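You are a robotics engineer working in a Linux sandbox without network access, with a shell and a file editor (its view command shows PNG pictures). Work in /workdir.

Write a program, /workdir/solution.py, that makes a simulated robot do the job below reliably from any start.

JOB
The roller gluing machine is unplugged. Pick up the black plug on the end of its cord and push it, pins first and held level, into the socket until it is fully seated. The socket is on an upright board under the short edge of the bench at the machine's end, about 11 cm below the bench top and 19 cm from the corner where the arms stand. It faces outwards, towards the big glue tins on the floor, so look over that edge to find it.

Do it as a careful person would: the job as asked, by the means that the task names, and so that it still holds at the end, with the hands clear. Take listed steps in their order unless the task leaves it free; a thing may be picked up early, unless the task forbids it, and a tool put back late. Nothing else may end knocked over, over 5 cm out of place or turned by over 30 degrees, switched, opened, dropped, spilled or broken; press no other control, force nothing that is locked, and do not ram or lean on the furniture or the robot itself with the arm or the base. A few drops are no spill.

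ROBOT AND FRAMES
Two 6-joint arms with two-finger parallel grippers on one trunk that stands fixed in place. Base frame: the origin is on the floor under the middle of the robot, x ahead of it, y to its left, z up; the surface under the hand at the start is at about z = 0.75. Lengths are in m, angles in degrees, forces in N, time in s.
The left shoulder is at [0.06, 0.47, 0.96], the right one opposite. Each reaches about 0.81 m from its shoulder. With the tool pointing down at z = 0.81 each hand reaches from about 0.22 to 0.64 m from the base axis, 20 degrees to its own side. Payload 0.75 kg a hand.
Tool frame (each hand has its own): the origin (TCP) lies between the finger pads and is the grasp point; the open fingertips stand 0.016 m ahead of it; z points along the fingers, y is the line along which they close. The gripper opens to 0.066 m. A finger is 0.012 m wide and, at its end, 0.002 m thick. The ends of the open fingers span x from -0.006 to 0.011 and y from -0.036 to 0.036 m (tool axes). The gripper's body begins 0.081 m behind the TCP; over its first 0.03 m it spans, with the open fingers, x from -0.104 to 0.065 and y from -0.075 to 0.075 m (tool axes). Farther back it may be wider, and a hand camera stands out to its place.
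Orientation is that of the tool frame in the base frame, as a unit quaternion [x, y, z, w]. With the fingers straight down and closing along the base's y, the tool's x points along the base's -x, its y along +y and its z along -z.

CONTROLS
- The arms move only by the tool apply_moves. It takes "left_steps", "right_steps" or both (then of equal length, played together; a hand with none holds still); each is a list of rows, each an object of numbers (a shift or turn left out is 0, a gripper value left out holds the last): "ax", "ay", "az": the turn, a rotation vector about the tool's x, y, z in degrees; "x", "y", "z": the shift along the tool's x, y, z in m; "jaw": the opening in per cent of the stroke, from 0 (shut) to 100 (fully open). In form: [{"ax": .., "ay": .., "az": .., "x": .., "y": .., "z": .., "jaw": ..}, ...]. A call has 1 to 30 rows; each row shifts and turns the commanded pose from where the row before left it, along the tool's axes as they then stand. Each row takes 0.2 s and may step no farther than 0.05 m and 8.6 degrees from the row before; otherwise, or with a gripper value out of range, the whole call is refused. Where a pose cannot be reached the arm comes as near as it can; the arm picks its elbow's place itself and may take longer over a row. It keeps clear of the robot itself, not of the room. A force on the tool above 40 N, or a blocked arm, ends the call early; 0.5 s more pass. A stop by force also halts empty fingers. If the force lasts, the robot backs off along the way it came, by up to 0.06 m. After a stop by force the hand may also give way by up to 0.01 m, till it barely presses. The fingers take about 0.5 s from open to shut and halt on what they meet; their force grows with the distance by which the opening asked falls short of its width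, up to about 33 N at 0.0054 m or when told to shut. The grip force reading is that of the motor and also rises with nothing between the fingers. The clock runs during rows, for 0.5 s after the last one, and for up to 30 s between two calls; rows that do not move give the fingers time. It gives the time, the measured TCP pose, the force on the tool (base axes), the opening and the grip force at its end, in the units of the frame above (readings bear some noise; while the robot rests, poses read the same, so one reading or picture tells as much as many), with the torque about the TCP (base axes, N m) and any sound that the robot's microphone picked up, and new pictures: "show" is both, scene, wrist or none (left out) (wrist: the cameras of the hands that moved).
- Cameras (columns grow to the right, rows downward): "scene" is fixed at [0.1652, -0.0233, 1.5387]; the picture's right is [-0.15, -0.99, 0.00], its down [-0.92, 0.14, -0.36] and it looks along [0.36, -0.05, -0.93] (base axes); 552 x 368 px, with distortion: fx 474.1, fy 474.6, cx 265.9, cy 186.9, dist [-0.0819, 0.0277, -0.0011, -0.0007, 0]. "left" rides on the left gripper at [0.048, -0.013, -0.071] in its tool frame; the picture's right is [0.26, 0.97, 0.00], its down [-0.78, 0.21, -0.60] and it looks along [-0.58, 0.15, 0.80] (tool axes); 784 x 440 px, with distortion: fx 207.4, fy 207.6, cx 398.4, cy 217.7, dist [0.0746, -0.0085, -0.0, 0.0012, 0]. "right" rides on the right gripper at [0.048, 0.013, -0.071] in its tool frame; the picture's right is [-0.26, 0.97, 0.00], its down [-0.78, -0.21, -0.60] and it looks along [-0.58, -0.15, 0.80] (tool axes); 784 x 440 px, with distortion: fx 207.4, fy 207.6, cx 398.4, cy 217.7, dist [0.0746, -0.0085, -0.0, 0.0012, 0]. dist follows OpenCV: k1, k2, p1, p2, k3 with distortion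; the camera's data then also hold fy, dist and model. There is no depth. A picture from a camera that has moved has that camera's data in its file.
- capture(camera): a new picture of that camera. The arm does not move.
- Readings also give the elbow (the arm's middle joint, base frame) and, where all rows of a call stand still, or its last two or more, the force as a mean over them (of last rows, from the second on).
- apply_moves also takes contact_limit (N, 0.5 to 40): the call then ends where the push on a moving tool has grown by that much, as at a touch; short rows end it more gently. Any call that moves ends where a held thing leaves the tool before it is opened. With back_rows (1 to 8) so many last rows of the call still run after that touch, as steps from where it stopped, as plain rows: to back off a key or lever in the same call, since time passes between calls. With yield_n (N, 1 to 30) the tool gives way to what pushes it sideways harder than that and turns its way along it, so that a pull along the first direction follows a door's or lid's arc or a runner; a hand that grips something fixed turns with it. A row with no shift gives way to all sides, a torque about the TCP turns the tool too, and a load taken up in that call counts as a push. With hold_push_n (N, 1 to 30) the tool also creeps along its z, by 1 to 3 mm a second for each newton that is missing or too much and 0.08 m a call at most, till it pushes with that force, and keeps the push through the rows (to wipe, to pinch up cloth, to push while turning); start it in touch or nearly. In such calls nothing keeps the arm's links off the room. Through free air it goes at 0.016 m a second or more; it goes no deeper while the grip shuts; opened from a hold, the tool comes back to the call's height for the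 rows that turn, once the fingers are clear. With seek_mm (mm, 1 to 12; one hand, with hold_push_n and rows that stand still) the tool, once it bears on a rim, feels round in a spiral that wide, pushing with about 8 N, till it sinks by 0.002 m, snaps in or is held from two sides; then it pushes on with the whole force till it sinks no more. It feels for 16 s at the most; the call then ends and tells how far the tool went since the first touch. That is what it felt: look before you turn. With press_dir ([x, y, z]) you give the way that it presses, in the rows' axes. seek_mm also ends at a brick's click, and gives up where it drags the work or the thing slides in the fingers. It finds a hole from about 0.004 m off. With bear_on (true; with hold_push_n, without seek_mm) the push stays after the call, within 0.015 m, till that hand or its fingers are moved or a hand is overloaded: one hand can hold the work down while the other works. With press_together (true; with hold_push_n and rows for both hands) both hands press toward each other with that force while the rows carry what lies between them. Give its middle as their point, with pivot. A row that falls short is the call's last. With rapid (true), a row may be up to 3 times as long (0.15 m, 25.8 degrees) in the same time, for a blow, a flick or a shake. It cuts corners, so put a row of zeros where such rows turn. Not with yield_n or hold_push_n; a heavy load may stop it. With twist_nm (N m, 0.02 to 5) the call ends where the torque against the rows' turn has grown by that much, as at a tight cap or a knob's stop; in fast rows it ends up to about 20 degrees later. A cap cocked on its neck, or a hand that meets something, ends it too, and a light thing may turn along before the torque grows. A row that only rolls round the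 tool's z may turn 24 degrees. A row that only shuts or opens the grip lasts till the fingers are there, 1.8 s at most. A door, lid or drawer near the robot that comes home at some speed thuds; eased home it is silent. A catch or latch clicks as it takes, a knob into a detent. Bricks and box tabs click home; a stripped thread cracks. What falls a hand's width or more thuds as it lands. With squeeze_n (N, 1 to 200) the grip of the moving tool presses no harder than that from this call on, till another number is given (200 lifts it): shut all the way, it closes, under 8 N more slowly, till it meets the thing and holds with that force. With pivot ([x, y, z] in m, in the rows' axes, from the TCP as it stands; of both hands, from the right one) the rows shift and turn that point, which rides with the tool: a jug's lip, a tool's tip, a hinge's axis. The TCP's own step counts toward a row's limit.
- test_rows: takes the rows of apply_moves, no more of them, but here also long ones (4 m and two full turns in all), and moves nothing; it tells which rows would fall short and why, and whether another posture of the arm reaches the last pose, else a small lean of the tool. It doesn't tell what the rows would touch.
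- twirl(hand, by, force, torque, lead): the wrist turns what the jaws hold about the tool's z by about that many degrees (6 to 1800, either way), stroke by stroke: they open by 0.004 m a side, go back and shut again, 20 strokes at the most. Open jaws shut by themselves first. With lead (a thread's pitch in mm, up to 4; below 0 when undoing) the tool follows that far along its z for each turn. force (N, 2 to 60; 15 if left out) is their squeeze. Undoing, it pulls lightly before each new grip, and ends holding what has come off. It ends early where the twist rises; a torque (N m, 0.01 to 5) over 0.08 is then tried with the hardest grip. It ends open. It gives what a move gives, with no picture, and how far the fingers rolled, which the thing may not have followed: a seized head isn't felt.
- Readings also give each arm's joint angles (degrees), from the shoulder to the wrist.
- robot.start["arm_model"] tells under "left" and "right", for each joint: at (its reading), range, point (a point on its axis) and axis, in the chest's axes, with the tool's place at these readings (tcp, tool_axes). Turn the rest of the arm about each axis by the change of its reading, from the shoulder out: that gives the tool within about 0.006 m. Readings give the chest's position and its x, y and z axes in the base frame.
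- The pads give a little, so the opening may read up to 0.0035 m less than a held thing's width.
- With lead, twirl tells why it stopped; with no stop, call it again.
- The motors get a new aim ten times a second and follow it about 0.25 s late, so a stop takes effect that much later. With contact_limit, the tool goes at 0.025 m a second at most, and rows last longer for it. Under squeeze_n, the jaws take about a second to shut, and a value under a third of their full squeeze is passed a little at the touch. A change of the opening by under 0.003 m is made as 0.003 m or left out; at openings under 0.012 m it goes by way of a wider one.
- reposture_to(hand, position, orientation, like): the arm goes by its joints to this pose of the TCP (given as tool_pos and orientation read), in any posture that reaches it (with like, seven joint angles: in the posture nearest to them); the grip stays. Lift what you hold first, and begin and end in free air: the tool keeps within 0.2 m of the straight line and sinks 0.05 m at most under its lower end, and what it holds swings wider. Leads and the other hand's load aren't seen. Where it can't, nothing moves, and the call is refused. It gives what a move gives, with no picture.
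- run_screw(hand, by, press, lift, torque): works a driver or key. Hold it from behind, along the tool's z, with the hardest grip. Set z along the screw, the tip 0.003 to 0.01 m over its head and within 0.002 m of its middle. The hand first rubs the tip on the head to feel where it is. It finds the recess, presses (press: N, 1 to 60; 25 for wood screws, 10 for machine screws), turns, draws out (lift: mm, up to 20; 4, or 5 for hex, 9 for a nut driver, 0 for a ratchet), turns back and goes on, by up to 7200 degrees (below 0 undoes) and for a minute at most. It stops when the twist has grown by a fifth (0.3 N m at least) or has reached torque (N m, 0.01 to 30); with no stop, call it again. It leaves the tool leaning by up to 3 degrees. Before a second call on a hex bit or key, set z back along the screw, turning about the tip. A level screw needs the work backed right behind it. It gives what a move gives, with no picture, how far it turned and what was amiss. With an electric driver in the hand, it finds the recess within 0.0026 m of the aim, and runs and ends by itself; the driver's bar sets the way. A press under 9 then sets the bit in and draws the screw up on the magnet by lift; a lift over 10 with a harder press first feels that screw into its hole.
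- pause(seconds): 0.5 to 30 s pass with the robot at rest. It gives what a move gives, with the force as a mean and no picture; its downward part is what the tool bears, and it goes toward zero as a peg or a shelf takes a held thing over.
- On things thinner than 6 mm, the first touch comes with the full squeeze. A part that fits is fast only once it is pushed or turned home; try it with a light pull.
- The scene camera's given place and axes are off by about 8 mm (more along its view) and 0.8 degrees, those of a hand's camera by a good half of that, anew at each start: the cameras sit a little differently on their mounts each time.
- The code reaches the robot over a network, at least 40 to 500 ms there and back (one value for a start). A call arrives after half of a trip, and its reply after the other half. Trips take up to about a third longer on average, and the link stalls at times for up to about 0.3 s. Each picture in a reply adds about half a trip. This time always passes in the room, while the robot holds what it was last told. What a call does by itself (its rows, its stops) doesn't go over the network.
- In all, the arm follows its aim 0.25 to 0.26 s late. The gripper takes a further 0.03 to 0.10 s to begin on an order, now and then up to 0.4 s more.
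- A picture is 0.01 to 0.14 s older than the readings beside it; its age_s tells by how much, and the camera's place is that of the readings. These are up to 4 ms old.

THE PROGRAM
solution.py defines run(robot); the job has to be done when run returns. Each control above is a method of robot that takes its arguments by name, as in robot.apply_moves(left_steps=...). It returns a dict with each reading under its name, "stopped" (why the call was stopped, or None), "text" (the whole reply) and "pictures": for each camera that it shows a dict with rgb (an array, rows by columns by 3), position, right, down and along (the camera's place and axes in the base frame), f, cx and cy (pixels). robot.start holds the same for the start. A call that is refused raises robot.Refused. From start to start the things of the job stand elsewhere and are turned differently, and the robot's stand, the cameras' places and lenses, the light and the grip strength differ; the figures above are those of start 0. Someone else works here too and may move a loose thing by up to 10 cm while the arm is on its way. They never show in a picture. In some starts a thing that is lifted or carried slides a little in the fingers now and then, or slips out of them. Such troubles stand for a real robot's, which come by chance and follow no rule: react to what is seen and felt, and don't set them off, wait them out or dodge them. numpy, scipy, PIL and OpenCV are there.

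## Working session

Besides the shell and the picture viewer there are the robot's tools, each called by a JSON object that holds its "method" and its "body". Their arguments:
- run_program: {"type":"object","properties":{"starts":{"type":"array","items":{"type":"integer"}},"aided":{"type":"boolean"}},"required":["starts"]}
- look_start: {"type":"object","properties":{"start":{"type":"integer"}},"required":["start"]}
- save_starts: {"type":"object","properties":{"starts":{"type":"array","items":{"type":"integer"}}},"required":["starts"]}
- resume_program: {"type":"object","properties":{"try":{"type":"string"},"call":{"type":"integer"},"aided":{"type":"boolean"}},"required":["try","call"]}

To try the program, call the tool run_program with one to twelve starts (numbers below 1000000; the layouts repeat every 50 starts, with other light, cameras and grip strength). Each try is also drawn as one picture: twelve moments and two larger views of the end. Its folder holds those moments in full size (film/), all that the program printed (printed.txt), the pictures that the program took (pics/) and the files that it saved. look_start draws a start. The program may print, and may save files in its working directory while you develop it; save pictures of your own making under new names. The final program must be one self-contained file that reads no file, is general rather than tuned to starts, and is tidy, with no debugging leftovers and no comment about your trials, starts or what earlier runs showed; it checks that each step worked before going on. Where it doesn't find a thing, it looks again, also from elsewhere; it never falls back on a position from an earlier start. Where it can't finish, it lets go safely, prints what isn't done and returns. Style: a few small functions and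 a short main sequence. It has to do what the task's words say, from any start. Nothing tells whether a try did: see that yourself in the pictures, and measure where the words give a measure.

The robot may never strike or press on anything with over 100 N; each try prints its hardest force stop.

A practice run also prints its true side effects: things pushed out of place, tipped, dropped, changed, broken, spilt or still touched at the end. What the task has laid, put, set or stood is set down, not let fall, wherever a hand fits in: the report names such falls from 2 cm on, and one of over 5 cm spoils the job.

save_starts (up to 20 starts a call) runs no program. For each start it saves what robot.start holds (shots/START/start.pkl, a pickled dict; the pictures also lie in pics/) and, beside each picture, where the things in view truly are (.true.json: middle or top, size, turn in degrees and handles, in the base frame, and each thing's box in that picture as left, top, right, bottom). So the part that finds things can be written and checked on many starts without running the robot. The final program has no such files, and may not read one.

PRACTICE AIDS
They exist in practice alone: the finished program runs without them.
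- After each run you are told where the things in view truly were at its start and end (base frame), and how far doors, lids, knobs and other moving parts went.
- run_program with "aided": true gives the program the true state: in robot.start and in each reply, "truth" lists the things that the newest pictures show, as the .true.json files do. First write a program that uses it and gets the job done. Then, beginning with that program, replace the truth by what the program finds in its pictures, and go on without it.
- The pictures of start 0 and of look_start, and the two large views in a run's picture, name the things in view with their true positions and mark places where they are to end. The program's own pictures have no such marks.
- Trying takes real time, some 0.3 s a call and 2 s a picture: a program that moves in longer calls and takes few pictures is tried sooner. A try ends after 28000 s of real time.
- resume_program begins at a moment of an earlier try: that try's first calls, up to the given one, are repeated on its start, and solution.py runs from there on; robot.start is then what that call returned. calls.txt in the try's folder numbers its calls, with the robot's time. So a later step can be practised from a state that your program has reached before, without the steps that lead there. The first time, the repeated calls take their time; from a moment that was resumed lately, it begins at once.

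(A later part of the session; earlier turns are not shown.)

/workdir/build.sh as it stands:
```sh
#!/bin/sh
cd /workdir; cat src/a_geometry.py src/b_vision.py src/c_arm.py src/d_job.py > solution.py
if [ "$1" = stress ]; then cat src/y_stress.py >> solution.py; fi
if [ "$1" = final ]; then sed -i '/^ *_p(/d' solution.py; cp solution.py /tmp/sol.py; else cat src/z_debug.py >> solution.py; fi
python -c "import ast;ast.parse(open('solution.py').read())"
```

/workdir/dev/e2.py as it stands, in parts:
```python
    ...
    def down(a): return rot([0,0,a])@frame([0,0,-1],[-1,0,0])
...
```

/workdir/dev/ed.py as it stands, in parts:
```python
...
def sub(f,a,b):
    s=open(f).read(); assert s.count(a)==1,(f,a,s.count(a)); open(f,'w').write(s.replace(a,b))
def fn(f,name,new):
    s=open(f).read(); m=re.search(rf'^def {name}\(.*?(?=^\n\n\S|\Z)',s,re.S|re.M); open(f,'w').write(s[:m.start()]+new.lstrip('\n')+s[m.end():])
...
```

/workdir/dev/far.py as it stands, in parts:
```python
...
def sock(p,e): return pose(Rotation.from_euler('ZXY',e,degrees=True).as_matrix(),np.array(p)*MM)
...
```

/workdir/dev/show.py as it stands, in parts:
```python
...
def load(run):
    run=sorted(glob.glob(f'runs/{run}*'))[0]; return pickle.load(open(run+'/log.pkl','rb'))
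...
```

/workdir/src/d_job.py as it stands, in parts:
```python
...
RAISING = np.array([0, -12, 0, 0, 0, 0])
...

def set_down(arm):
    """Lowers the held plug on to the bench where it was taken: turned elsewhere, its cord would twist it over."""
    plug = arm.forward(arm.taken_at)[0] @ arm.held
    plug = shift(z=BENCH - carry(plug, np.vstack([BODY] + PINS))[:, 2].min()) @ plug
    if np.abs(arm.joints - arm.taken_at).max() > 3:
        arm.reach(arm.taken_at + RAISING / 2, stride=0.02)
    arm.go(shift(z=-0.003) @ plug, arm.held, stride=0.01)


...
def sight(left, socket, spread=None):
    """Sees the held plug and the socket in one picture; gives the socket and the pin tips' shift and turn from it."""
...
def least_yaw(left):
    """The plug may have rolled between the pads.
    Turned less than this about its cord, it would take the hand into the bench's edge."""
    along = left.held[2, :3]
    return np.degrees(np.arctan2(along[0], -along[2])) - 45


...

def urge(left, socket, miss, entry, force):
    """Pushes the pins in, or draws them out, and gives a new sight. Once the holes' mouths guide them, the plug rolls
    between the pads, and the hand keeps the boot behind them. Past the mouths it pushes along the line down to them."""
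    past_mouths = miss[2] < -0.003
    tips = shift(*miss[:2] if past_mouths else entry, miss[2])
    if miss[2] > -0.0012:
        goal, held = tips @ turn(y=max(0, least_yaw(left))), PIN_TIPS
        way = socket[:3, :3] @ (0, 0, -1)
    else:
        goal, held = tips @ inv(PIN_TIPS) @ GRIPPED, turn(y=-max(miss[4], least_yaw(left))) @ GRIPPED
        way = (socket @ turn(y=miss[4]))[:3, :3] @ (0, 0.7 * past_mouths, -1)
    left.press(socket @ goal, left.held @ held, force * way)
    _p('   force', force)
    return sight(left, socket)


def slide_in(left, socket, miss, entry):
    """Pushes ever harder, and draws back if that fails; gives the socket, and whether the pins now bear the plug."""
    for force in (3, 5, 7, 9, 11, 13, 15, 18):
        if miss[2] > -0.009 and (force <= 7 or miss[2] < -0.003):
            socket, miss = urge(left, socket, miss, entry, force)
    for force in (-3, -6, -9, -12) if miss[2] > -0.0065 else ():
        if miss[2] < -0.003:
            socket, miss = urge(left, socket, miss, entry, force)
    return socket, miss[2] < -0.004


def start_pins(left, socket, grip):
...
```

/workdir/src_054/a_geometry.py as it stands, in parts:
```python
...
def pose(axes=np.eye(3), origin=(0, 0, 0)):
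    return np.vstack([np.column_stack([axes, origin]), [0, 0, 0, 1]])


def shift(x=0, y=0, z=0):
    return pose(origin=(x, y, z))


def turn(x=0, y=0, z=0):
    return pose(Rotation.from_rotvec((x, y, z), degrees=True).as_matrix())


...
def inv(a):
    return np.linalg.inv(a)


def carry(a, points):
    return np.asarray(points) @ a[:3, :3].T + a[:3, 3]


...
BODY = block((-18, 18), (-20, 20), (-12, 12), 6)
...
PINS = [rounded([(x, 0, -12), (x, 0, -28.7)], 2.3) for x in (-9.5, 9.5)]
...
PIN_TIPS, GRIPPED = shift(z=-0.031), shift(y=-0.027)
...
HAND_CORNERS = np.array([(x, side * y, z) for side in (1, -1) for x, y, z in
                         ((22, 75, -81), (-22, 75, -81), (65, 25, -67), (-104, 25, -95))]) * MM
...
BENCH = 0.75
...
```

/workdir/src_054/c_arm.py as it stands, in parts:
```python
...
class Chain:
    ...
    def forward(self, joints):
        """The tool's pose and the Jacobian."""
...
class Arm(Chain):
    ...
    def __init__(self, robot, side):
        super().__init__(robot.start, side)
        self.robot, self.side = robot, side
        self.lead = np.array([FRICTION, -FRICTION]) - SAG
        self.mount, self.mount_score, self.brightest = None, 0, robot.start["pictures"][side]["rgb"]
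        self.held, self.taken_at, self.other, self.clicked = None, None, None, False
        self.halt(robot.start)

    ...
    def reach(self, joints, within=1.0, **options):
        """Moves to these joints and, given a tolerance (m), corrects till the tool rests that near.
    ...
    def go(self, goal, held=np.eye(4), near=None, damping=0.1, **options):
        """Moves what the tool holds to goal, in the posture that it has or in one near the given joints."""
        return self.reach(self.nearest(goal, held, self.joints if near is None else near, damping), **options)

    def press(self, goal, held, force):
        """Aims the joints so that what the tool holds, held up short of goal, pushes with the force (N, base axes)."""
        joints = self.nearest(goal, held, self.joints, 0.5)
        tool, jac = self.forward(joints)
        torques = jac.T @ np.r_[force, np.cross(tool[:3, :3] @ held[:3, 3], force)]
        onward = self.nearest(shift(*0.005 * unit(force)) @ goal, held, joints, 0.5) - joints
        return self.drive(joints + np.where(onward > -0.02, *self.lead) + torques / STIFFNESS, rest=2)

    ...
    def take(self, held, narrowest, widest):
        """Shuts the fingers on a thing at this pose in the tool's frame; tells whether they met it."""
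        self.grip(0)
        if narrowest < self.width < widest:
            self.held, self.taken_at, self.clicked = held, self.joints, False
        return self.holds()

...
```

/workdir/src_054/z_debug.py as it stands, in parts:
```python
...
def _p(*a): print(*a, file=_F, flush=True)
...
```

```bash
cd /workdir && cat > dev/ladders.py <<'E'
import re, sys, glob, numpy as np
def nums(s): return [float(x) for x in re.findall(r'-?\d+\.?\d*', s)]
for run in sys.argv[1:]:
  for d in sorted(glob.glob(f'runs/{run}_start*')):
    try: L = open(d+'/debug.txt').read().split('\n')
    except: continue
    seqs=[]; cur=None; last=None; q=None; sock=None
    for i,l in enumerate(L):
        if 'find_socket' in l and ' socket ' in l and sock is None: sock=nums(l.split(' at ')[1].split(']')[0])
        if ' left p[' in l: q=nums(l.split(' q[')[1].split(']')[0])
        if l.startswith('   force'):
            f=nums(l)[0]
            if f==3: cur=dict(q=q, s=[('0',last)]); seqs.append(cur)
            pend=f
        elif l.startswith('   tips ['):
            last=nums(l.split(']')[0])
            if cur is not None and pend is not None: cur['s'].append((pend,last)); cur['q1']=q; pend=None
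    for c in seqs:
        print(d[5:].replace('_start',':'), f"x{sock[0]:.0f},{sock[1]:.0f} j4 {c['q'][3]:.0f} j5 {c['q'][4]:.0f}>{c.get('q1',c['q'])[4]:.0f}|", ' '.join(f"{t[2]:.1f}/{t[3]:.0f}" for f,t in c['s']))
E
python dev/ladders.py 048 049 050 053 054 055
```

```text
048:30 x469,10 j4 97 j5 13>17| 0.4/-0 -0.7/0 -1.9/2 -4.7/2 -6.2/2 -7.0/1 -8.0/1 -9.4/1
048:33 x549,15 j4 77 j5 24>24| -1.8/0 -3.4/0 -5.1/-0 -7.2/-0 -8.5/-0 -10.8/0
048:34 x458,8 j4 75 j5 16>19| 0.1/-0 -1.2/1 -2.1/2 -4.5/4 -7.5/2 -9.2/2
048:37 x541,65 j4 89 j5 24>23| -0.3/0 -2.5/1 -5.6/1 -7.9/0 -11.4/0
048:8 x472,4 j4 79 j5 18>20| -1.3/-1 -2.3/1 -3.7/2 -6.0/1 -8.0/1 -10.3/-0
049:3 x482,5 j4 88 j5 19>20| -1.1/-0 -1.9/0 -3.8/1 -5.4/1 -7.4/1 -10.2/1
049:53 x482,6 j4 88 j5 18>20| -0.8/0 -2.5/0 -3.7/2 -5.0/2 -5.8/1 -7.3/1 -8.7/1 -10.2/1
049:58 x470,4 j4 98 j5 20>23| 0.3/-0 -1.1/0 -2.9/1 -5.1/2 -6.8/2 -9.0/1 -11.3/0
049:8 x472,4 j4 99 j5 16>18| -1.2/-0 -4.0/2 -6.5/1 -9.2/0
050:103 x484,7 j4 135 j5 18>22| 0.7/0 -1.4/1 -2.1/1 -4.4/4 -7.7/-0 -9.7/0
050:108 x472,4 j4 95 j5 14>14| -1.1/-0 -1.8/-0 -4.3/0 -6.4/0 -7.6/-0 -9.1/-0
050:3 x481,5 j4 133 j5 15>15| 0.2/-0 -1.1/0 -3.9/0 -5.4/0 -6.8/0 -8.4/0 -10.0/-0
050:53 x482,6 j4 129 j5 14>14| -2.1/-0 -3.3/0 -4.2/0 -5.3/0 -7.4/-0 -10.6/-0
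053:129 x553,-36 j4 27 j5 -3>-4| -1.2/0 -2.2/1 -3.2/2 -4.6/1 -5.3/1 -5.8/0 -6.7/0 -8.2/-0 -9.9/0
053:134 x457,8 j4 83 j5 14>16| -0.1/1 -2.3/1 -3.8/2 -6.6/2 -9.3/2
053:59 x501,-56 j4 44 j5 3>3| 0.6/-2 -0.1/-2 -2.2/-2 -3.1/-1 -2.6/-4
053:59 x501,-56 j4 30 j5 17>9| -0.3/-1 -1.6/0 -4.0/1 -6.0/1 -7.3/1 -8.3/1 -9.1/2
053:70 x416,14 j4 38 j5 -12>-11| 1.3/1 1.7/2 1.5/1 2.1/2
053:70 x416,14 j4 35 j5 -13>-12| 1.0/1 1.0/1 1.7/1 1.6/1
053:70 x416,14 j4 32 j5 -13>-15| 3.3/1 2.6/2 2.6/4 2.6/4
053:80 x470,10 j4 78 j5 17>18| 0.3/-1 -1.9/-1 -5.4/2 -7.4/1 -10.9/1
053:81 x472,-41 j4 76 j5 12>12| -1.1/-2 -3.0/0 -4.6/0 -6.1/0 -7.6/1 -8.6/1 -11.0/1
053:82 x535,12 j4 72 j5 19>18| -3.3/-1 -5.1/-1 -6.2/-1 -8.2/-1 -10.0/-0
053:83 x549,14 j4 71 j5 18>20| -0.2/-0 -3.0/0 -5.0/3 -5.7/3 -6.8/2 -8.2/2 -10.7/2
053:84 x457,9 j4 87 j5 15>16| -2.3/0 -5.1/2 -7.2/2 -9.2/1
053:87 x541,66 j4 83 j5 23>23| -2.0/-0 -3.0/0 -5.6/1 -6.6/0 -8.1/0 -10.5/-0
054:120 x418,14 j4 121 j5 14>32| -0.0/1 -0.1/2 -2.8/5 -3.4/7 -4.0/6 -6.4/3 -9.5/-1
054:170 x416,16 j4 125 j5 30>31| -0.1/-0 -1.9/0 -3.5/1 -5.5/1 -7.0/0 -8.1/0 -10.6/-0
054:184 x457,9 j4 72 j5 16>18| -2.1/-0 -2.9/0 -3.8/3 -6.0/2 -7.6/1 -9.8/1
054:53 x482,6 j4 132 j5 14>14| -1.7/0 -1.8/0 -3.1/0 -4.8/0 -6.8/0 -8.7/-0 -11.9/-1
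054:70 x416,13 j4 121 j5 19>29| -0.4/0 -0.7/1 -2.9/3 -4.2/5 -5.5/3 -7.3/0 -9.8/-1
054:87 x541,66 j4 83 j5 22>26| -1.4/0 -2.8/1 -5.3/3 -6.5/2 -8.9/2 -12.1/1
055:300 x516,10 j4 59 j5 18>18| -0.6/0 -0.9/1 -1.3/3 -1.3/5
055:300 x516,10 j4 89 j5 20>20| -1.6/-0 -1.8/0 -3.4/1 -5.5/1 -7.2/0 -8.4/0 -8.9/0 -9.8/0
055:301 x466,7 j4 89 j5 24>25| 3.2/0 -1.4/1 -1.9/1 -2.3/4
055:301 x466,7 j4 102 j5 29>29| -1.1/0 -1.5/0 -1.7/0 -2.2/1
055:301 x466,7 j4 103 j5 30>26| 0.9/-0 -1.7/0 -3.1/1 -3.5/0 -5.5/-1 -6.0/-1 -7.1/-2 -7.7/-2 -8.1/-2
055:302 x448,63 j4 133 j5 22>23| -0.2/0 -1.4/0 -1.7/1 -2.0/4
055:302 x448,63 j4 134 j5 31>30| -1.3/-0 -2.7/-0 -5.1/0 -6.2/0 -8.3/-0 -11.6/-0
055:304 x477,61 j4 112 j5 17>22| -1.3/-0 -1.5/0 -1.5/0 -4.1/3 -5.9/2 -7.5/1 -9.9/1
055:305 x495,7 j4 90 j5 17>17| -1.8/-1 -2.4/-0 -3.7/2 -5.6/2 -6.1/1 -9.1/0
055:306 x486,8 j4 86 j5 15>22| 0.2/0 -0.9/0 -2.8/3 -4.4/4 -5.3/4 -6.1/3 -6.2/3 -7.7/2 -11.5/1
055:307 x408,3 j4 131 j5 17>58| -1.6/-0 -2.4/1 -3.9/4 -4.9/8 -4.4/8 -4.5/7 -4.8/7 -4.9/8 -5.1/6 -4.9/1 -4.2/2 3.9/5
055:307 x408,3 j4 140 j5 64>63| 3.4/4 2.0/4 -0.5/4 -1.7/7
055:307 x408,3 j4 142 j5 64>64| 3.6/7 2.3/7 0.1/7 -0.7/10
055:307 x408,3 j4 150 j5 66>66| 4.1/12 1.3/11 0.8/14 0.4/17
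055:307 x408,3 j4 126 j5 17>62| -1.8/-1 -2.4/-0 -3.3/4 -4.3/9 -3.8/10 -3.5/13 -3.2/15 -3.2/15 -2.9/16
055:307 x408,3 j4 153 j5 16>18| -0.1/-0 -0.9/-0 -4.0/1 -6.8/0 -8.2/-0 -10.8/0
055:310 x449,-39 j4 90 j5 11>12| -1.0/-0 -2.0/-0 -2.9/1 -4.2/3 -6.0/2 -8.7/2 -10.8/2
055:311 x422,-47 j4 110 j5 13>17| -0.8/-0 -1.6/2 -1.5/6 -1.1/10
055:311 x422,-47 j4 134 j5 37>44| -0.7/0 -1.9/3 -2.1/5 -0.9/10
055:311 x422,-47 j4 146 j5 55>53| 0.1/2 -2.0/3 -3.2/4 -4.8/3 -5.4/3 -6.8/2 -8.2/2 -8.6/2 -9.3/2
055:312 x416,10 j4 115 j5 13>61| -0.7/0 -1.4/0 -3.2/3 -3.7/6 -3.9/9 -3.5/12 -3.8/11 -4.4/10 -4.4/10 -3.4/2 0.6/2
055:312 x416,10 j4 125 j5 61>61| -1.0/4 -2.2/5 -2.6/7 -4.0/10 -4.6/11 -4.5/11 -4.4/12 -4.3/12 -4.5/13 4.7/10
055:312 x416,10 j4 135 j5 62>61| 1.0/8 -0.4/8 -1.9/9 -3.5/10 -3.5/11 -3.7/13 -3.8/14 -3.8/16 -3.7/19 6.9/15
055:313 x481,62 j4 92 j5 20>22| -0.5/0 -1.8/0 -3.4/3 -5.9/2 -9.1/1
055:314 x472,5 j4 87 j5 19>20| -0.8/-0 -1.9/0 -3.8/2 -5.2/1 -7.6/1 -10.1/0
```

```bash
cd /workdir && sed -n '/c48 /,/c68 /p' runs/055_start312/debug.txt | sed 's/fetch_and_start>start_pins>//' | cut -c1-210; echo; sed -n '/c58 /,/c72 /p' runs/055_start307/debug.txt | sed 's/fetch_and_start>start_pins>//' | cut -c1-210
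```

```text
  c48 line_up>go>reach>lead_to left p[423.4  40.9 680.5] q[  45.6   54.3   93.2  115.3   13.1 -127.3] lag[ 0.   0.6 -0.5  0.8 -0.2 -1.1] w9.6 F[-7.8 10.1  9.8] {'stride': 0.01}
   pads 0.83 [ 0.   0.   0.1 -0.2 -0.  -0.1]
c49 t118 #31 line_up>sight>plug_in_fingers plug 0.83 at [423.6  36.6 637.9] [ 72.3 -87.8  71.8] d [ 0.3  0.3 -0.3  0.2  0.1  0.7] (0.1s) 
   track 0.7 [ 0.2  0.1 -0.  -0.  -0.  -0. ]
   tips [-1.6  0.8 -0.7  0.4  0.   0.9] 
  c50 slide_in>urge>press left p[424.   40.2 680.9] q[  45.6   54.3   93.   115.4   12.9 -127.3] lag[ 0.3  0.4 -0.7 -0.3  0.1 -0.1] w9.6 F[-4.   9.9  8.1] {'rest': 2}
   force 3
   pads 0.83 [ 0.   0.   0.  -0.  -0.  -0.1]
c51 t121 #32 slide_in>urge>sight>plug_in_fingers plug 0.84 at [424.   36.1 638.5] [ 82.8 -88.2  82.1] d [ 0.1  0.1 -0.   0.   0.2  0.5] (0.1s) 
   track 0.7 [-0.1  0.3 -0.1 -0.  -0.   0. ]
   tips [-0.9  0.1 -1.4  0.2 -0.2  0.8] 
  c52 slide_in>urge>press left p[423.3  36.7 682.6] q[  45.9   54.3   92.7  114.9   12.9 -127.1] lag[ 0.4  0.3 -0.5  0.6  0.1 -0.6] w9.6 F[-6.3 12.3 11.6] {'rest': 2}
   force 5
   pads 0.79 [ 0.  -0.2  0.3  3.4 -0.1 -4.8]
c53 t124 #33 slide_in>urge>sight>plug_in_fingers plug 0.81 at [422.7  33.9 639.8] [ 48.1 -85.   43. ] d [-0.8  0.4  1.4  3.4 -4.8  2.6] (0.1s) 
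   track 0.77 [-0.1 -0.3 -0.   0.   0.   0. ]
   tips [-0.   0.5 -3.2  3.1 -4.5  2.1] 
  c54 slide_in>urge>press left p[423.3  35.3 683. ] q[  45.4   54.6   92.6  115.5   15.  -128.4] lag[ 0.6  1.1 -0.5 -0.   0.4 -0. ] w9.6 F[-9.7 17.2 19.1] {'rest': 2}
   force 7
   pads 0.77 [ 0.4 -0.4  0.1  4.   1.3 -1.8]
c55 t127 #34 slide_in>urge>sight>plug_in_fingers plug 0.79 at [422.5  33.9 640.6] [ 30.6 -82.8  25.4] d [ 0.2  0.   2.5  4.8 -1.2  0.6] (0.2s) 
   track 0.79 [-0.2  0.4  0.4  0.   0.   0. ]
   tips [ 0.2  1.  -3.7  5.9 -5.   2.6] 
  c56 slide_in>urge>press left p[423.5  33.5 683.7] q[  44.2   55.3   92.7  116.7   19.4 -131. ] lag[ 0.4  1.3 -0.3  0.6  0.4 -0.3] w9.9 F[-11.7  18.3  20.8] {'rest': 2}
   force 9
   pads 0.77 [ 0.5 -0.5 -0.1  5.2  1.9 -1.2]
c57 t130 #35 slide_in>urge>sight>plug_in_fingers plug 0.80 at [422.2  33.5 641.8] [ 23.  -80.7  18. ] d [ 0.3 -0.3  3.4  5.7 -1.3 -0.5] (0.2s) 
   track 0.81 [-0.4 -0.  -0.1 -0.   0.   0.1]
   tips [-0.1  1.4 -3.9  8.6 -4.2  3.2] 
  c58 slide_in>urge>press left p[423.5  31.5 684.8] q[  42.5   56.7   92.6  118.5   26.3 -134.6] lag[ 0.5  1.4 -0.1  0.5  0.2 -0.2] w9.9 F[-4.2 10.9 15.2] {'rest': 2}
   force 11
   pads 0.31 [ 0.5 -0.4  1.   0.8  1.4 -3.2]
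c59 t133 #36 slide_in>urge>sight>plug_in_fingers plug 0.81 at [421.4  33.7 644.1] [ 18.  -78.   13.7] d [-0.2 -0.6  5.9  7.7 -2.4 -1.1] (0.2s) 
   track 0.81 [-1.1 -0.1  0.2  0.   0.   0.2]
   tips [-0.   0.7 -3.5 11.5 -3.7  2.5] 
  c60 slide_in>urge>press left p[423.3  32.6 684. ] q[  40.2   59.3   92.7  121.7   36.1 -139.3] lag[ 0.7  1.6 -0.2 -0.2  0.3  0.1] w10.2 F[-5.4 12.4 16.2] {'rest': 2}
   force 13
   pads 0.8 [ 0.4 -0.9  0.1  6.5  1.8 -1.7]
c61 t136 #37 slide_in>urge>sight>plug_in_fingers plug 0.82 at [420.7  34.  643.7] [ 19.8 -79.1  15.8] d [ 0.1 -0.1  4.3  5.9 -2.1 -0.7] (0.2s) 
   track 0.79 [-0.8  0.1  0.3  0.   0.   0.2]
   tips [-0.3  0.8 -3.8 11.1 -3.   3.1] 
  c62 slide_in>urge>press left p[422.2  33.4 682.5] q[  38.3   62.7   92.1  124.6   45.8 -144. ] lag[ 1.3  1.6 -0.1 -0.3  0.2 -0.3] w10.2 F[-7.  17.9 19.9] {'rest': 2}
   force 15
   pads 0.79 [ 0.1 -0.9  0.2  6.2  0.9 -1.9]
c63 t139 #38 slide_in>urge>sight>plug_in_fingers plug 0.80 at [419.3  33.5 642.7] [ 23.2 -80.1  19.2] d [-0.5 -0.   4.1  5.4 -2.4 -0.1] (0.2s) 
   track 0.73 [-1.2  0.1 -0.1  0.   0.   0.2]
   tips [-0.5  1.2 -4.4 10.  -3.   3. ] 
  c64 slide_in>urge>press left p[421.   33.8 681.3] q[  37.2   66.2   90.9  127.4   54.3 -148.2] lag[ 1.5  1.9 -0.3 -0.9  0.1 -0. ] w10.2 F[-5.9 18.4 20.8] {'rest': 2}
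   force 18
   pads 0.76 [ 0.1 -1.2  0.3  7.1  0.1 -2.6]
c65 t142 #39 slide_in>urge>sight>plug_in_fingers plug 0.76 at [417.9  33.2 641.9] [ 27.1 -80.2  21.8] d [-0.9 -0.1  4.7  5.9 -3.   1. ] (0.2s) 
   track 0.8 [-0.5  0.4 -0.2  0.1  0.1  0.2]
   tips [-0.5  1.7 -4.4  9.8 -4.5  2.9] 
  c66 slide_in>urge>press left p[418.8  38.9 676.9] q[  36.4   69.2   90.4  129.8   60.7 -151.4] lag[-1.   0.6  0.1 -0.4  0.3 -0.4] w9.9 F[-7.3  2.  10.1] {'rest': 2}
   force -3
   pads 0.81 [-0.4  0.2 -0.2 -2.8 -2.4 -5.4]
c67 t145 #40 slide_in>urge>sight>plug_in_fingers plug 0.84 at [415.3  33.6 637.7] [ 84.3 -84.7  72.7] d [-1.4 -0.3 -1.5 -4.4 -6.4  2.2] (0.2s) 
   track 0.82 [-1.1 -0.  -0.6 -0.   0.1  0.3]
   tips [  1.2   2.   -3.4   2.2 -10.2   3.5] 
  c68 slide_in>urge>press left p[418.7  39.  676.9] q[  36.4   69.2   90.5  129.9   60.8 -153.6] lag[-1.2  0.4  0.4  0.3  0.3 -0.6] w9.6 F[ 0.4 -3.4  2.4] {'rest': 2}

  c58 line_up>go>reach>lead_to left p[424.7  32.7 686.1] q[  45.6   54.7   94.   130.7   17.5 -142.1] lag[ 0.1  0.5 -0.4  0.4 -0.2 -0.6] w9.6 F[-8.   9.8  7.8] {'stride': 0.01}
   pads 0.74 [0.  0.  0.1 0.1 0.1 0.5]
c59 t119 #33 line_up>sight>plug_in_fingers plug 0.74 at [426.1  24.1 644.5] [151.8 -86.7 151.7] d [ 0.1  0.2 -0.   0.2  0.5  0.1] (0.2s) 
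   track 0.77 [-0.3  0.3  0.  -0.   0.   0. ]
   tips [-0.6 -0.4 -1.6 -0.3  0.2 -0.1] 
  c60 slide_in>urge>press left p[424.7  31.4 685.8] q[  45.9   54.7   93.7  130.7   16.7 -142. ] lag[ 0.2  0.5 -0.4 -0.   0.7 -0.1] w9.6 F[-7.3 12.2  8.2] {'rest': 2}
   force 3
   pads 0.74 [ 0.  -0.   0.1  0.6  0.2 -0.6]
c61 t122 #34 slide_in>urge>sight>plug_in_fingers plug 0.75 at [426.3  23.2 644. ] [137.5 -87.7 136.2] d [ 0.1  0.3  0.1  0.8 -0.9  0.1] (0.2s) 
   track 0.78 [ 0.3  0.2  0.1  0.   0.  -0. ]
   tips [-0.3  0.3 -2.4  0.8 -0.6 -0.1] 
  c62 slide_in>urge>press left p[423.8  27.9 687.3] q[  46.1   54.8   93.3  129.5   16.9 -140.7] lag[ 0.3  0.4 -0.3  1.3  0.7 -1.2] w9.6 F[-6.8 10.1  7.3] {'rest': 2}
   force 5
   pads 0.78 [-0.  -0.3  0.2  4.3  0.1 -4. ]
c63 t124 #35 slide_in>urge>sight>plug_in_fingers plug 0.79 at [424.1  21.6 645.4] [ 63.6 -85.7  58. ] d [-1.1  0.2  2.   4.4 -4.8  2. ] (0.1s) 
   track 0.79 [-0.2 -0.  -0.  -0.   0.   0. ]
   tips [-0.2  1.1 -3.9  4.2 -4.4  1.9] 
  c64 slide_in>urge>press left p[424.   24.7 688.8] q[  45.6   55.3   93.3  131.1   20.2 -143.5] lag[ 0.4  1.3 -0.2 -0.   0.9  0.8] w9.6 F[-5.7 12.  15.4] {'rest': 2}
   force 7
   pads 0.76 [ 0.5 -0.7  0.1  6.3  1.8 -1.9]
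c65 t127 #36 slide_in>urge>sight>plug_in_fingers plug 0.79 at [424.   21.1 647.6] [ 31.7 -83.7  26.8] d [-0.4 -0.3  4.2  6.1 -2.1 -0.1] (0.2s) 
   track 0.81 [-0.6  0.2  0.2  0.   0.   0.1]
   tips [ 0.3  1.4 -4.9  8.5 -4.6  2.2] 
  c66 slide_in>urge>press left p[424.2  24.5 687.8] q[  44.1   56.9   93.9  133.4   27.4 -146.9] lag[ 0.4  1.4 -0.3 -0.5  0.9  1. ] w9.9 F[-6.5 14.7 18.1] {'rest': 2}
   force 9
   pads 0.74 [ 0.3 -1.  -0.5  6.7  1.4 -0.6]
c67 t129 #37 slide_in>urge>sight>plug_in_fingers plug 0.82 at [423.2  21.7 648.1] [ 33.  -83.5  28.4] d [-0.9 -1.1  4.9  4.6 -1.7 -0.7] (0.2s) 
   track 0.8 [-0.8 -0.2  0.4  0.   0.   0.2]
   tips [ 0.2  0.6 -4.4  8.2 -4.5  1.3] 
  c68 slide_in>urge>press left p[424.1  24.2 686.9] q[  42.7   58.9   94.1  134.8   34.9 -149.7] lag[ 1.   1.5 -0.3 -0.1  0.4  1. ] w9.9 F[-4.9 15.9 17.6] {'rest': 2}
   force 11
   pads 0.75 [ 0.2 -1.2 -0.5  6.5  0.9 -1.2]
c69 t132 #38 slide_in>urge>sight>plug_in_fingers plug 0.82 at [422.2  22.4 648.7] [ 38.2 -84.9  33.3] d [-1.1 -0.9  4.8  3.7 -2.   0. ] (0.2s) 
   track 0.77 [-1.2 -0.7  0.6  0.   0.   0.2]
   tips [ 0.5 -0.2 -4.5  6.6 -4.8  0.7] 
  c70 slide_in>urge>press left p[423.6  24.7 686.7] q[  41.5   60.8   94.   135.3   41.3 -150.8] lag[ 1.4  1.7 -0.7  0.3  0.1  0. ] w9.9 F[-14.4  25.9  25.1] {'rest': 2}
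   force 13
   pads 0.79 [ 0.2 -0.5 -0.1  4.9  1.1 -0.7]
c71 t134 #39 slide_in>urge>sight>plug_in_fingers plug 0.81 at [421.3  22.9 649. ] [ 35.7 -83.9  31.2] d [-0.2 -0.4  3.   5.6 -0.8  0.1] (0.2s) 
   track 0.75 [-1.  -0.4  0.6  0.   0.   0.3]
   tips [ 0.4  0.2 -4.8  6.9 -4.3  1.1] 
  !! 72 slide_in>urge>press>drive stopped in row 3 (left hand): the force on the tool passed its limit at 40 N (the readings are from after the stop); the commanded pose is now the measured one None []
  c72 slide_in>urge>press left p[423.3  24.6 686.1] q[  40.9   62.2   93.6  135.5   44.9 -152.4] lag[0. 0. 0. 0. 0. 0.] w9.9 F[-13.9  27.2  25.8] {'rest': 2}
```

```bash
cd /workdir && cat > dev/torq.py <<'E'
import pickle, sys, numpy as np
np.set_printoptions(precision=2, suppress=True, linewidth=200)
exec(open('src/a_geometry.py').read())
for run in sys.argv[1:]:
    L = pickle.load(open(f'runs/{run}/log.pkl','rb')); n=0
    print(run)
    for i,e in enumerate(L):
        if e['name']=='socket': s=e['at']
        if e['name']=='plug' and ('urge' in e['who'] or 'line_up' in e['who']):
            r=e['reply']; tool=pose(Rotation.from_quat(r['left_orientation']).as_matrix(), r['left_tool_pos'])
            c=(carry(tool,HAND_CORNERS)-s[:3,3])*1000
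            print(i,e['call'],e['who'][:7],'F',np.array(r['left_force']),'T',np.array(r['left_wrist_torque']),'corners(y,z)',np.round(c[np.argsort(c[:,1])[:3],1:]).tolist())
            n+=1
            if n>13: break
E
python dev/torq.py 055_start312 055_start307 055_start306 055_start304
```

```text
055_start312
27 41 fetch_a F [-7.1  9.1 10.3] T [-0.28  0.13 -0.25] corners(y,z) [[15.0, 182.0], [38.0, 121.0], [39.0, 180.0]]
28 43 fetch_a F [-7.4  8.1 10.6] T [ 0.3  -0.06  0.08] corners(y,z) [[12.0, 182.0], [35.0, 120.0], [36.0, 180.0]]
29 45 fetch_a F [-6.  10.1  9.1] T [-0.35  0.15 -0.14] corners(y,z) [[11.0, 180.0], [34.0, 119.0], [35.0, 179.0]]
30 47 fetch_a F [  4.8  -3.7 -10.2] T [ 0.24 -0.04  0.05] corners(y,z) [[9.0, 183.0], [32.0, 121.0], [33.0, 181.0]]
31 49 fetch_a F [-7.9 10.4 10.7] T [-0.25  0.09 -0.1 ] corners(y,z) [[7.0, 181.0], [30.0, 120.0], [31.0, 180.0]]
32 51 fetch_a F [-4.5  8.7  7.6] T [-0.02  0.02 -0.1 ] corners(y,z) [[7.0, 182.0], [30.0, 120.0], [31.0, 180.0]]
33 53 fetch_a F [-6.  12.  12.2] T [ 0.6  -0.16  0.19] corners(y,z) [[4.0, 184.0], [27.0, 182.0], [27.0, 122.0]]
34 55 fetch_a F [-8.2 16.7 19.1] T [ 0.7  -0.2   0.14] corners(y,z) [[6.0, 185.0], [28.0, 183.0], [29.0, 122.0]]
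35 57 fetch_a F [-12.2  19.2  21.4] T [ 0.66 -0.19  0.27] corners(y,z) [[12.0, 186.0], [33.0, 183.0], [34.0, 123.0]]
36 59 fetch_a F [-3.7  8.9 14.2] T [ 0.66 -0.28  0.2 ] corners(y,z) [[23.0, 188.0], [41.0, 183.0], [42.0, 124.0]]
37 61 fetch_a F [-6.  12.9 16.3] T [ 0.54 -0.25  0.2 ] corners(y,z) [[42.0, 187.0], [56.0, 121.0], [58.0, 178.0]]
38 63 fetch_a F [-7.3 17.2 20.6] T [ 0.6  -0.21  0.18] corners(y,z) [[61.0, 182.0], [68.0, 114.0], [75.0, 172.0]]
39 65 fetch_a F [-9.5 21.9 23.4] T [ 0.48 -0.11  0.31] corners(y,z) [[78.0, 105.0], [79.0, 175.0], [90.0, 165.0]]
40 67 fetch_a F [-6.9  1.8 10.5] T [ 0.34 -0.03  0.07] corners(y,z) [[88.0, 95.0], [94.0, 166.0], [98.0, 54.0]]
055_start307
29 51 fetch_a F [-7.   7.8 10.3] T [0.43 0.07 0.13] corners(y,z) [[33.0, 181.0], [51.0, 117.0], [56.0, 178.0]]
30 53 fetch_a F [-8.3  8.9  8.7] T [-0.04  0.05  0.  ] corners(y,z) [[30.0, 179.0], [48.0, 115.0], [54.0, 177.0]]
31 55 fetch_a F [-7.9  9.9  8.1] T [-0.34  0.03 -0.13] corners(y,z) [[26.0, 180.0], [44.0, 115.0], [50.0, 177.0]]
32 57 fetch_a F [-5.3  7.2  7.7] T [ 0.3  -0.01  0.04] corners(y,z) [[24.0, 180.0], [42.0, 115.0], [48.0, 178.0]]
33 59 fetch_a F [-8.2  9.9  6.6] T [-0.32  0.07 -0.07] corners(y,z) [[22.0, 182.0], [40.0, 116.0], [46.0, 179.0]]
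34 61 fetch_a F [-7.5 11.7  7.2] T [-0.23 -0.03 -0.1 ] corners(y,z) [[20.0, 181.0], [38.0, 116.0], [44.0, 179.0]]
35 63 fetch_a F [-6.5  8.3  7.1] T [ 0.43 -0.06  0.29] corners(y,z) [[18.0, 183.0], [36.0, 118.0], [41.0, 180.0]]
36 65 fetch_a F [-5.2 11.3 15.1] T [ 0.81 -0.11  0.31] corners(y,z) [[20.0, 185.0], [38.0, 118.0], [43.0, 182.0]]
37 67 fetch_a F [-6.8 14.4 18.4] T [ 0.86 -0.14  0.18] corners(y,z) [[33.0, 184.0], [46.0, 115.0], [54.0, 179.0]]
38 69 fetch_a F [-3.8 15.4 16.1] T [ 0.85 -0.07  0.12] corners(y,z) [[46.0, 182.0], [55.0, 112.0], [65.0, 176.0]]
39 71 fetch_a F [-14.3  26.4  25.8] T [ 0.68 -0.05  0.21] corners(y,z) [[58.0, 180.0], [62.0, 109.0], [76.0, 173.0]]
40 73 fetch_a F [ 2.3  1.6 -1.1] T [-0.24 -0.2  -0.29] corners(y,z) [[64.0, 177.0], [66.0, 105.0], [81.0, 170.0]]
41 75 fetch_a F [-5.9 22.5 22. ] T [ 0.68 -0.2   0.11] corners(y,z) [[73.0, 100.0], [78.0, 173.0], [86.0, 60.0]]
42 77 fetch_a F [ 3.  -6.1  0.9] T [ 0.45 -0.07 -0.03] corners(y,z) [[79.0, 96.0], [89.0, 168.0], [90.0, 55.0]]
055_start306
26 45 fetch_a F [-7.3  6.7  8.9] T [ 0.33 -0.26  0.25] corners(y,z) [[19.0, 180.0], [42.0, 178.0], [43.0, 116.0]]
27 47 fetch_a F [-6.9  7.6  8.7] T [-0.29  0.28 -0.17] corners(y,z) [[15.0, 179.0], [38.0, 179.0], [40.0, 116.0]]
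28 49 fetch_a F [-8.4  8.4  8.2] T [-0.23  0.25 -0.19] corners(y,z) [[14.0, 180.0], [36.0, 179.0], [38.0, 117.0]]
29 51 fetch_a F [-7.5  8.5  8.5] T [-0.24  0.28 -0.21] corners(y,z) [[12.0, 180.0], [34.0, 179.0], [36.0, 117.0]]
30 53 fetch_a F [-8.4  7.4  7.5] T [ 0.33 -0.27  0.38] corners(y,z) [[10.0, 180.0], [33.0, 179.0], [35.0, 117.0]]
31 55 fetch_a F [-7.9  9.8  7.1] T [ 0.24 -0.18  0.21] corners(y,z) [[7.0, 182.0], [29.0, 181.0], [32.0, 118.0]]
32 57 fetch_a F [-7.4 11.   7.2] T [ 0.48 -0.34  0.47] corners(y,z) [[6.0, 183.0], [28.0, 182.0], [31.0, 119.0]]
33 59 fetch_a F [-8.6 15.2 17.8] T [ 0.54 -0.52  0.24] corners(y,z) [[8.0, 183.0], [29.0, 181.0], [33.0, 120.0]]
34 61 fetch_a F [-10.5  19.2  18.9] T [ 0.47 -0.43  0.41] corners(y,z) [[10.0, 183.0], [31.0, 181.0], [36.0, 120.0]]
35 63 fetch_a F [-8.8 19.3 19.3] T [ 0.5  -0.5   0.49] corners(y,z) [[12.0, 183.0], [32.0, 180.0], [37.0, 120.0]]
36 65 fetch_a F [-9.3 22.6 22. ] T [ 0.63 -0.55  0.31] corners(y,z) [[12.0, 183.0], [31.0, 180.0], [38.0, 119.0]]
37 67 fetch_a F [-4.5 18.1 18.1] T [ 0.59 -0.57  0.43] corners(y,z) [[11.0, 182.0], [29.0, 180.0], [37.0, 118.0]]
055_start304
27 42 fetch_a F [-8.9  9.1 11.5] T [-0.22 -0.03 -0.26] corners(y,z) [[17.0, 180.0], [39.0, 181.0], [42.0, 115.0]]
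28 44 fetch_a F [-8.3  7.8 11.6] T [ 0.36 -0.06  0.14] corners(y,z) [[14.0, 180.0], [37.0, 181.0], [39.0, 115.0]]
29 46 fetch_a F [-8.5  9.9  9.6] T [-0.27  0.03 -0.16] corners(y,z) [[11.0, 179.0], [34.0, 181.0], [36.0, 114.0]]
30 48 fetch_a F [-2.   1.5 -8.9] T [-0.01  0.02  0.14] corners(y,z) [[10.0, 180.0], [33.0, 182.0], [35.0, 115.0]]
31 50 fetch_a F [-3.1  5.  -7.8] T [-0.26  0.05 -0.04] corners(y,z) [[7.0, 182.0], [30.0, 184.0], [32.0, 117.0]]
32 52 fetch_a F [-5.   8.2  8.3] T [ 0.32 -0.05  0.2 ] corners(y,z) [[7.0, 182.0], [29.0, 184.0], [32.0, 117.0]]
33 54 fetch_a F [-8.3 12.1  8. ] T [-0.2   0.02 -0.05] corners(y,z) [[6.0, 182.0], [29.0, 183.0], [32.0, 116.0]]
34 56 fetch_a F [-9.  12.   8.1] T [ 0.24 -0.1   0.22] corners(y,z) [[3.0, 184.0], [25.0, 185.0], [29.0, 118.0]]
35 58 fetch_a F [-6.1 12.5 12.9] T [ 0.5  -0.24  0.27] corners(y,z) [[8.0, 183.0], [30.0, 183.0], [32.0, 117.0]]
36 60 fetch_a F [-11.4  19.   18.7] T [ 0.49 -0.21  0.28] corners(y,z) [[9.0, 182.0], [30.0, 182.0], [33.0, 116.0]]
37 62 fetch_a F [-5.  17.2 17.1] T [ 0.55 -0.14  0.02] corners(y,z) [[8.0, 182.0], [28.0, 182.0], [33.0, 115.0]]
```

```bash
cd /workdir && grep -n "TROUBLE\|!!\|DIRECT\|^grip" runs/055_start312/debug.txt | cut -c1-200; grep -A12 -m1 "TROUBLE" runs/055_start312/debug.txt | sed 's/fetch_and_start>//' | cut -c1-200; echo; grep -n "TROUBLE\|!!\|DIRECT\|^grip" runs/055_start307/debug.txt | cut -c1-200; grep -A8 "TROUBLE" runs/055_start307/debug.txt | sed 's/fetch_and_start>//' | cut -c1-200
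```

```text
13:DIRECT None
14:grip lean 45 side -0 flip 1 [ 40.7  30.1 110.6 -37.4  13.   50.8] [  35.2   30.7  106.3   65.4   46.8 -118.7] True
370:TROUBLE the plug cannot be held square to the socket
393:DIRECT None
394:grip lean 20 side 12 flip 1 [ 53.6  43.7  77.9   2.3  67.8 -44.7] [ 46.4  26.1 103.2  22.6  35.6 -76.8] True
464:TROUBLE the plug sits askew in the left hand
485:DIRECT None
486:grip lean 15 side 70 flip 1 [  48.    35.6   96.4    5.7   27.6 -110.6] [  66.6   16.4  134.1 -129.8   27.    81.6] True
509:TROUBLE the plug is not where it should be
531:DIRECT None
532:grip lean 15 side 70 flip 1 [  42.3   46.    75.8   19.2   56.  -128.4] [  66.6   16.4  134.1 -129.8   27.    81.6] True
628:TROUBLE the socket is not where it should be
636:  !! 326 fetch_and_start>clear_hands>reach>lead_to>drive None thud []
652:DIRECT None
653:grip lean 45 side -0 flip 1 [ 44.9  37.   91.  -34.8  42.6  77.4] [  35.2   30.7  106.3   65.4   46.8 -118.7] True
659:TROUBLE the plug is not where it was
683:DIRECT None
684:grip lean -45 side -25 flip -1 [ 40.9  52.8  59.4 -15.1  58.    4.5] [ 63.9  41.8  78.4 -17.1  68.4  23.6] False
690:TROUBLE the plug is not where it was
711:DIRECT None
712:grip lean 45 side -0 flip 1 [ 45.1  37.7  90.2 -35.8  43.   79. ] [  35.2   30.7  106.3   65.4   46.8 -118.7] True
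718:TROUBLE the plug is not where it was
739:DIRECT None
740:grip lean 45 side -0 flip 1 [ 46.8  61.3  45.7 -28.   93.8  81.4] [  35.2   30.7  106.3   65.4   46.8 -118.7] True
746:TROUBLE the plug is not where it was
770:DIRECT None
771:grip lean 30 side -70 flip 1 [ 40.8  37.9  96.4 -64.2  25.7 166.3] [ 36.3  44.3  83.   48.6  88.8 -75.8] True
777:TROUBLE the plug is not where it was
TROUBLE the plug cannot be held square to the socket
  c153 clear_hands>go>reach>lead_to left p[423.4  91.4 690. ] q[  33.    67.8  101.8  140.8   72.1 -170.6] lag[-0.8 -1.5  0.7 -0.6  0.6 -0.8] w7.8 F[  7.8  -6.6 -17.4] {'stride': 0.01}
  c154 clear_hands>go>reach>lead_to left p[426.6  94.9 849.5] q[  32.5   38.7  117.8  137.8   62.6 -161.3] lag[-0.4 -1.7  0.4 -0.5 -0.3 -0. ] w7.8 F[  9.2  -5.8 -13.9] {'stride': 0.02}
  c155 clear_hands>set_down>reach>lead_to left p[337.3 -60.  862.3] q[ 51.5  38.1  94.9 102.3  35.4  85.2] lag[ 0.2 -1.9 -0.1  0.4 -0.2 -0.1] w7.8 F[-1.2  4.  -7.9] {'stride': 0.02}
  c156 clear_hands>set_down>go>reach>lead_to left p[327.7 -57.2 759.8] q[ 51.9  51.3  91.5 109.2  37.6  77.5] lag[-0.   1.8  0.2  0.1 -0.  -0.7] w7.8 F[-9.1 13.1 15.8] {'stride': 0.01}
  c157 clear_hands>grip left p[323.8 -60.8 764.6] q[ 52.3  51.   91.4 109.1  38.1  77.6] lag[-0.4  2.1  0.3  0.2 -0.5 -0.7] w28.8 F[-3.3  2.8  4.3] {'jaw': 45, 'rest': 2}
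  c158 clear_hands>go>reach>lead_to left p[331.8 -18.5 791.8] q[ 48.   43.7 100.4 106.4  40.7  77.2] lag[-0.4 -1.7  1.   0.2  0.6 -0.7] w29.7 F[  8.7 -12.3 -10.9] {'stride': 0.015}
  c159 clear_hands>reach>lead_to left p[346.  -31.  908.7] q[ 47.6  31.2 101.3 106.1  41.4  77.3] lag[ 0.  -1.2  0.1  0.3 -0.1 -0.1] w29.7 F[  9.5 -10.9  -7.4] 
  c160 clear_hands>reach>lead_to left p[ 328.3  450.  1002.5] q[  3.1 -16.5 118.5   1.7  77.    3.3] lag[ 0.5 -1.   0.2 -1.7  0.4  0.7] w29.7 F[13.9 -1.6  2.6] 
  c161 clear_hands>grip right p[ 329.3 -452.  1006.3] q[  3.6 -17.  118.2   0.4  77.    3.4] lag[ 0.2 -0.4 -0.1 -0.4  0.5  0.6] w66.0 F[11.1  1.4  2. ] {'jaw': 100, 'rest': 2}
  c162 clear_hands>go>reach>lead_to right p[ 325.2 -453.  1057.7] q[  3.3 -20.5 111.4   0.5  84.8   2.9] lag[ 0.5 -0.6 -0.4 -0.1  0.2  0.5] w66.0 F[ 2.   0.6 -8. ] {'stride': 0.015}
  c163 clear_hands>reach>lead_to right p[ 298.4 -453.9 1113.2] q[  3.2 -32.7 111.2   0.8  84.9   2.5] lag[ 0.6 -0.6 -0.2 -0.3  0.   0.4] w66.0 F[ 1.9 -1.4 -8.1] 
  c164 clear_hands>reach>lead_to right p[ 333.  -451.5 1004.6] q[  3.6 -16.1 117.8   0.4  76.7   3.3] lag[ 0.6  0.8  0.4 -0.4 -0.1  0.7] w66.0 F[ 0.2 -1.6  6.1] 

14:DIRECT None
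15:grip lean 20 side -0 flip -1 [ 34.   33.7  99.9  14.4  34.8 134. ] [ 43.9  27.7 100.3  25.2  44.8 102. ] True
137:  !! 72 fetch_and_start>start_pins>slide_in>urge>press>drive stopped in row 3 (left hand): the force on the tool passed its limit at 40 N (the readings are from after the stop); the commanded pose
437:TROUBLE the plug cannot be held square to the socket
442:  !! 193 fetch_and_start>clear_hands>grip>drive stopped in row 1 (left hand): the force on the tool passed its limit at 54 N (the readings are from after the stop); the commanded pose is now the m
446:  !! 196 fetch_and_start>clear_hands>reach>lead_to>drive None thud []
463:DIRECT None
464:grip lean 20 side -0 flip 1 [ 53.3  57.5  50.1  -5.   79.3 -18.4] [ 44.6  27.9  99.5  24.7  45.2 -76.9] True
599:TROUBLE the plug cannot be held square to the socket
623:DIRECT None
624:grip lean 15 side -70 flip 1 [48.9 45.3 77.  23.9 63.5  2.6] [ 40.7  46.   75.2  36.9  95.3 -69.4] True
756:  !! 365 press_home>push>press>drive None snap []
TROUBLE the plug cannot be held square to the socket
  c188 clear_hands>go>reach>lead_to left p[433.   75.9 696. ] q[  37.2   67.4  101.2  151.9   71.2 -169.5] lag[-0.6 -1.2 -0.3 -1.2  0.6 -0.4] w9.6 F[  6.8  -5.6 -17.7] {'stride': 0.01}
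  c189 clear_hands>go>reach>lead_to left p[439.   79.  856.3] q[  36.7   38.8  116.5  149.9   60.2 -162.5] lag[-0.2 -1.5  0.  -0.9 -0.1  0.1] w9.6 F[  7.5  -7.6 -15. ] {'stride': 0.02}
  c191 clear_hands>set_down>reach>lead_to left p[349.2 -58.5 886.9] q[ 49.2  38.9  80.   62.8  45.3 121.1] lag[ 0.4 -1.9 -0.2  0.8 -0.1 -0.9] w9.6 F[ 0.9  1.1 -8.6] {'stride': 0.02}
  c192 clear_hands>set_down>go>reach>lead_to left p[341.3 -55.9 763.6] q[ 49.5  53.2  78.1  70.9  42.5 111. ] lag[ 0.2  2.4 -0.3 -0.3 -0.3 -0.7] w9.3 F[-13.7  19.6  20.8] {'stride': 0.01}
  !! 193 clear_hands>grip>drive stopped in row 1 (left hand): the force on the tool passed its limit at 54 N (the readings are from after the stop); the commanded pose is now the measured one None []
  c193 clear_hands>grip left p[335.9 -57.8 767.1] q[ 49.9  52.9  77.9  70.2  43.5 111.8] lag[0. 0. 0. 0. 0. 0.] w23.5 F[-15.   20.7  23.5] {'jaw': 45, 'rest': 2}
  c194 clear_hands>go>reach>lead_to left p[352.9 -22.8 802.5] q[ 45.5  46.3  83.7  68.5  47.2 110.9] lag[-0.2 -2.1  0.4 -0.6  0.4  0.2] w23.5 F[ 12.9 -14.4 -11.7] {'stride': 0.015}
  c195 clear_hands>reach>lead_to left p[366.9 -35.  922.4] q[ 45.4  33.8  84.7  69.2  47.  110.1] lag[ 0.  -1.5 -0.5 -0.7  0.5  0.8] w23.8 F[ 14.4 -13.9  -5.4] 
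--
TROUBLE the plug cannot be held square to the socket
  c273 clear_hands>go>reach>lead_to left p[419.1  87.9 696. ] q[  31.7   68.5   99.5  134.6   74.4 -167.7] lag[-0.8 -1.8  0.3 -1.2 -0.2 -0.1] w8.4 F[  7.9  -5.2 -17.8] {'stride': 0.01}
  c274 clear_hands>go>reach>lead_to left p[423.1  91.6 855.6] q[  31.2   40.1  115.7  132.1   66.6 -158.2] lag[-0.3 -1.8  0.2 -0.9 -0.9  0.2] w8.4 F[  9.4  -6.  -15. ] {'stride': 0.02}
  c276 clear_hands>set_down>reach>lead_to left p[352.1 -58.9 893.8] q[ 48.6  37.7  84.4  74.9  42.8 109.2] lag[ 0.4 -1.5 -1.2 -1.1  0.2  1.8] w8.4 F[ 4.1 -1.8 -9.9] {'stride': 0.02}
  c277 clear_hands>set_down>go>reach>lead_to left p[343.  -61.2 763.8] q[49.3 53.8 80.4 82.8 41.7 99.5] lag[-0.   1.9 -0.3 -0.8  0.   0.1] w8.4 F[-10.3  12.   15.1] {'stride': 0.01}
  c278 clear_hands>grip left p[338.3 -63.8 767.6] q[49.6 53.6 80.5 83.1 42.5 99.2] lag[-0.3  2.1 -0.3 -1.1 -0.7  0.5] w27.3 F[-13.1  17.1  19.6] {'jaw': 45, 'rest': 2}
  c279 clear_hands>go>reach>lead_to left p[354.2 -21.5 795.5] q[44.9 46.8 88.2 81.3 45.4 97.7] lag[-0.  -1.6  0.  -0.7  0.4  0.5] w29.3 F[ 11.2 -11.8 -11.3] {'stride': 0.015}
  c280 clear_hands>reach>lead_to left p[369.  -35.4 918.3] q[44.8 34.1 89.  82.1 45.5 97. ] lag[ 0.1 -0.9 -0.7 -0.7  0.3  0.7] w29.3 F[ 12.4 -12.2  -7.2] 
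  c281 clear_hands>reach>lead_to left p[ 327.4  450.4 1002.9] q[  3.  -17.3 119.2   1.8  76.2   3.4] lag[ 0.8  0.  -1.  -1.8  0.9  0.6] w29.3 F[12.8 -2.2  1.6] 
```

```bash
cd /workdir && cp -r src src_055 && cat dev/ed.py && python - <<'E'
exec(open('dev/ed.py').read())
fn(D,'urge','''def urge(left, socket, miss, entry, force):
    """Pushes the pins in, or draws them out, and gives a new sight. Once the holes' mouths guide them, the plug rolls
    between the pads, and the hand keeps the boot behind them. Past the mouths it pushes along the line down to them,
    the steeper the more the plug noses down."""
    past_mouths, pitch = miss[2] < -0.003, np.clip(miss[3], 0, 6)
    tips = shift(*miss[:2] if past_mouths else entry, miss[2])
    if miss[2] > -0.0012:
        goal, held = tips @ turn(y=max(0, least_yaw(left))), PIN_TIPS
        way = socket[:3, :3] @ (0, 0, -1)
    else:
        goal = tips @ inv(PIN_TIPS) @ GRIPPED
        held = GRIPPED @ turn(x=-miss[3] * (force < 0), y=-max(miss[4], least_yaw(left)))
        way = (socket @ turn(y=miss[4]))[:3, :3] @ (0, (0.7 + 0.11 * pitch) * past_mouths, -1)
    left.press(socket @ goal, left.held @ held, force * way)
    _p('   force', force)
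    return sight(left, socket)
''')
fn(D,'slide_in','''def slide_in(left, socket, miss, entry):
    """Pushes ever harder while the plug stays about level, and draws back if that fails;
    gives the socket, and whether the pins now bear the plug."""
    for force in (3, 5, 7, 9, 11, 13, 15, 18):
        if miss[2] > -0.009 and (force <= 7 or miss[2] < -0.003) and miss[3] < 7.5:
            socket, miss = urge(left, socket, miss, entry, force)
    for force in (-3, -6, -9, -12) if miss[2] > -0.0065 else ():
        if miss[2] < -0.003:
            socket, miss = urge(left, socket, miss, entry, force)
    return socket, miss[2] < -0.004
''')
fn(D,'set_down','''def set_down(arm):
    """Lowers the held plug on to the bench as it was taken: turned otherwise, its cord would twist it over."""
    plug = arm.forward(arm.taken_at)[0] @ arm.first_held
    plug = shift(z=BENCH - carry(plug, np.vstack([BODY] + PINS))[:, 2].min()) @ plug
    if np.abs(arm.joints - arm.taken_at).max() > 3:
        arm.reach(arm.taken_at + RAISING / 2, stride=0.02)
    arm.go(shift(z=-0.003) @ plug, arm.held, stride=0.01)
''')
sub(C,"        self.held, self.taken_at, self.other, self.clicked = None, None, None, False\n","        self.held, self.first_held, self.taken_at, self.other, self.clicked = None, None, None, None, False\n")
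sub(C,"self.held, self.taken_at, self.clicked = held, self.joints, False","self.held, self.first_held, self.taken_at, self.clicked = held, held, self.joints, False")
E
./build.sh
```

```text
import re
def sub(f,a,b):
    s=open(f).read(); assert s.count(a)==1,(f,a,s.count(a)); open(f,'w').write(s.replace(a,b))
def fn(f,name,new):
    s=open(f).read(); m=re.search(rf'^def {name}\(.*?(?=^\n\n\S|\Z)',s,re.S|re.M); open(f,'w').write(s[:m.start()]+new.lstrip('\n')+s[m.end():])
A,B,C,D=('src/a_geometry.py','src/b_vision.py','src/c_arm.py','src/d_job.py')
```

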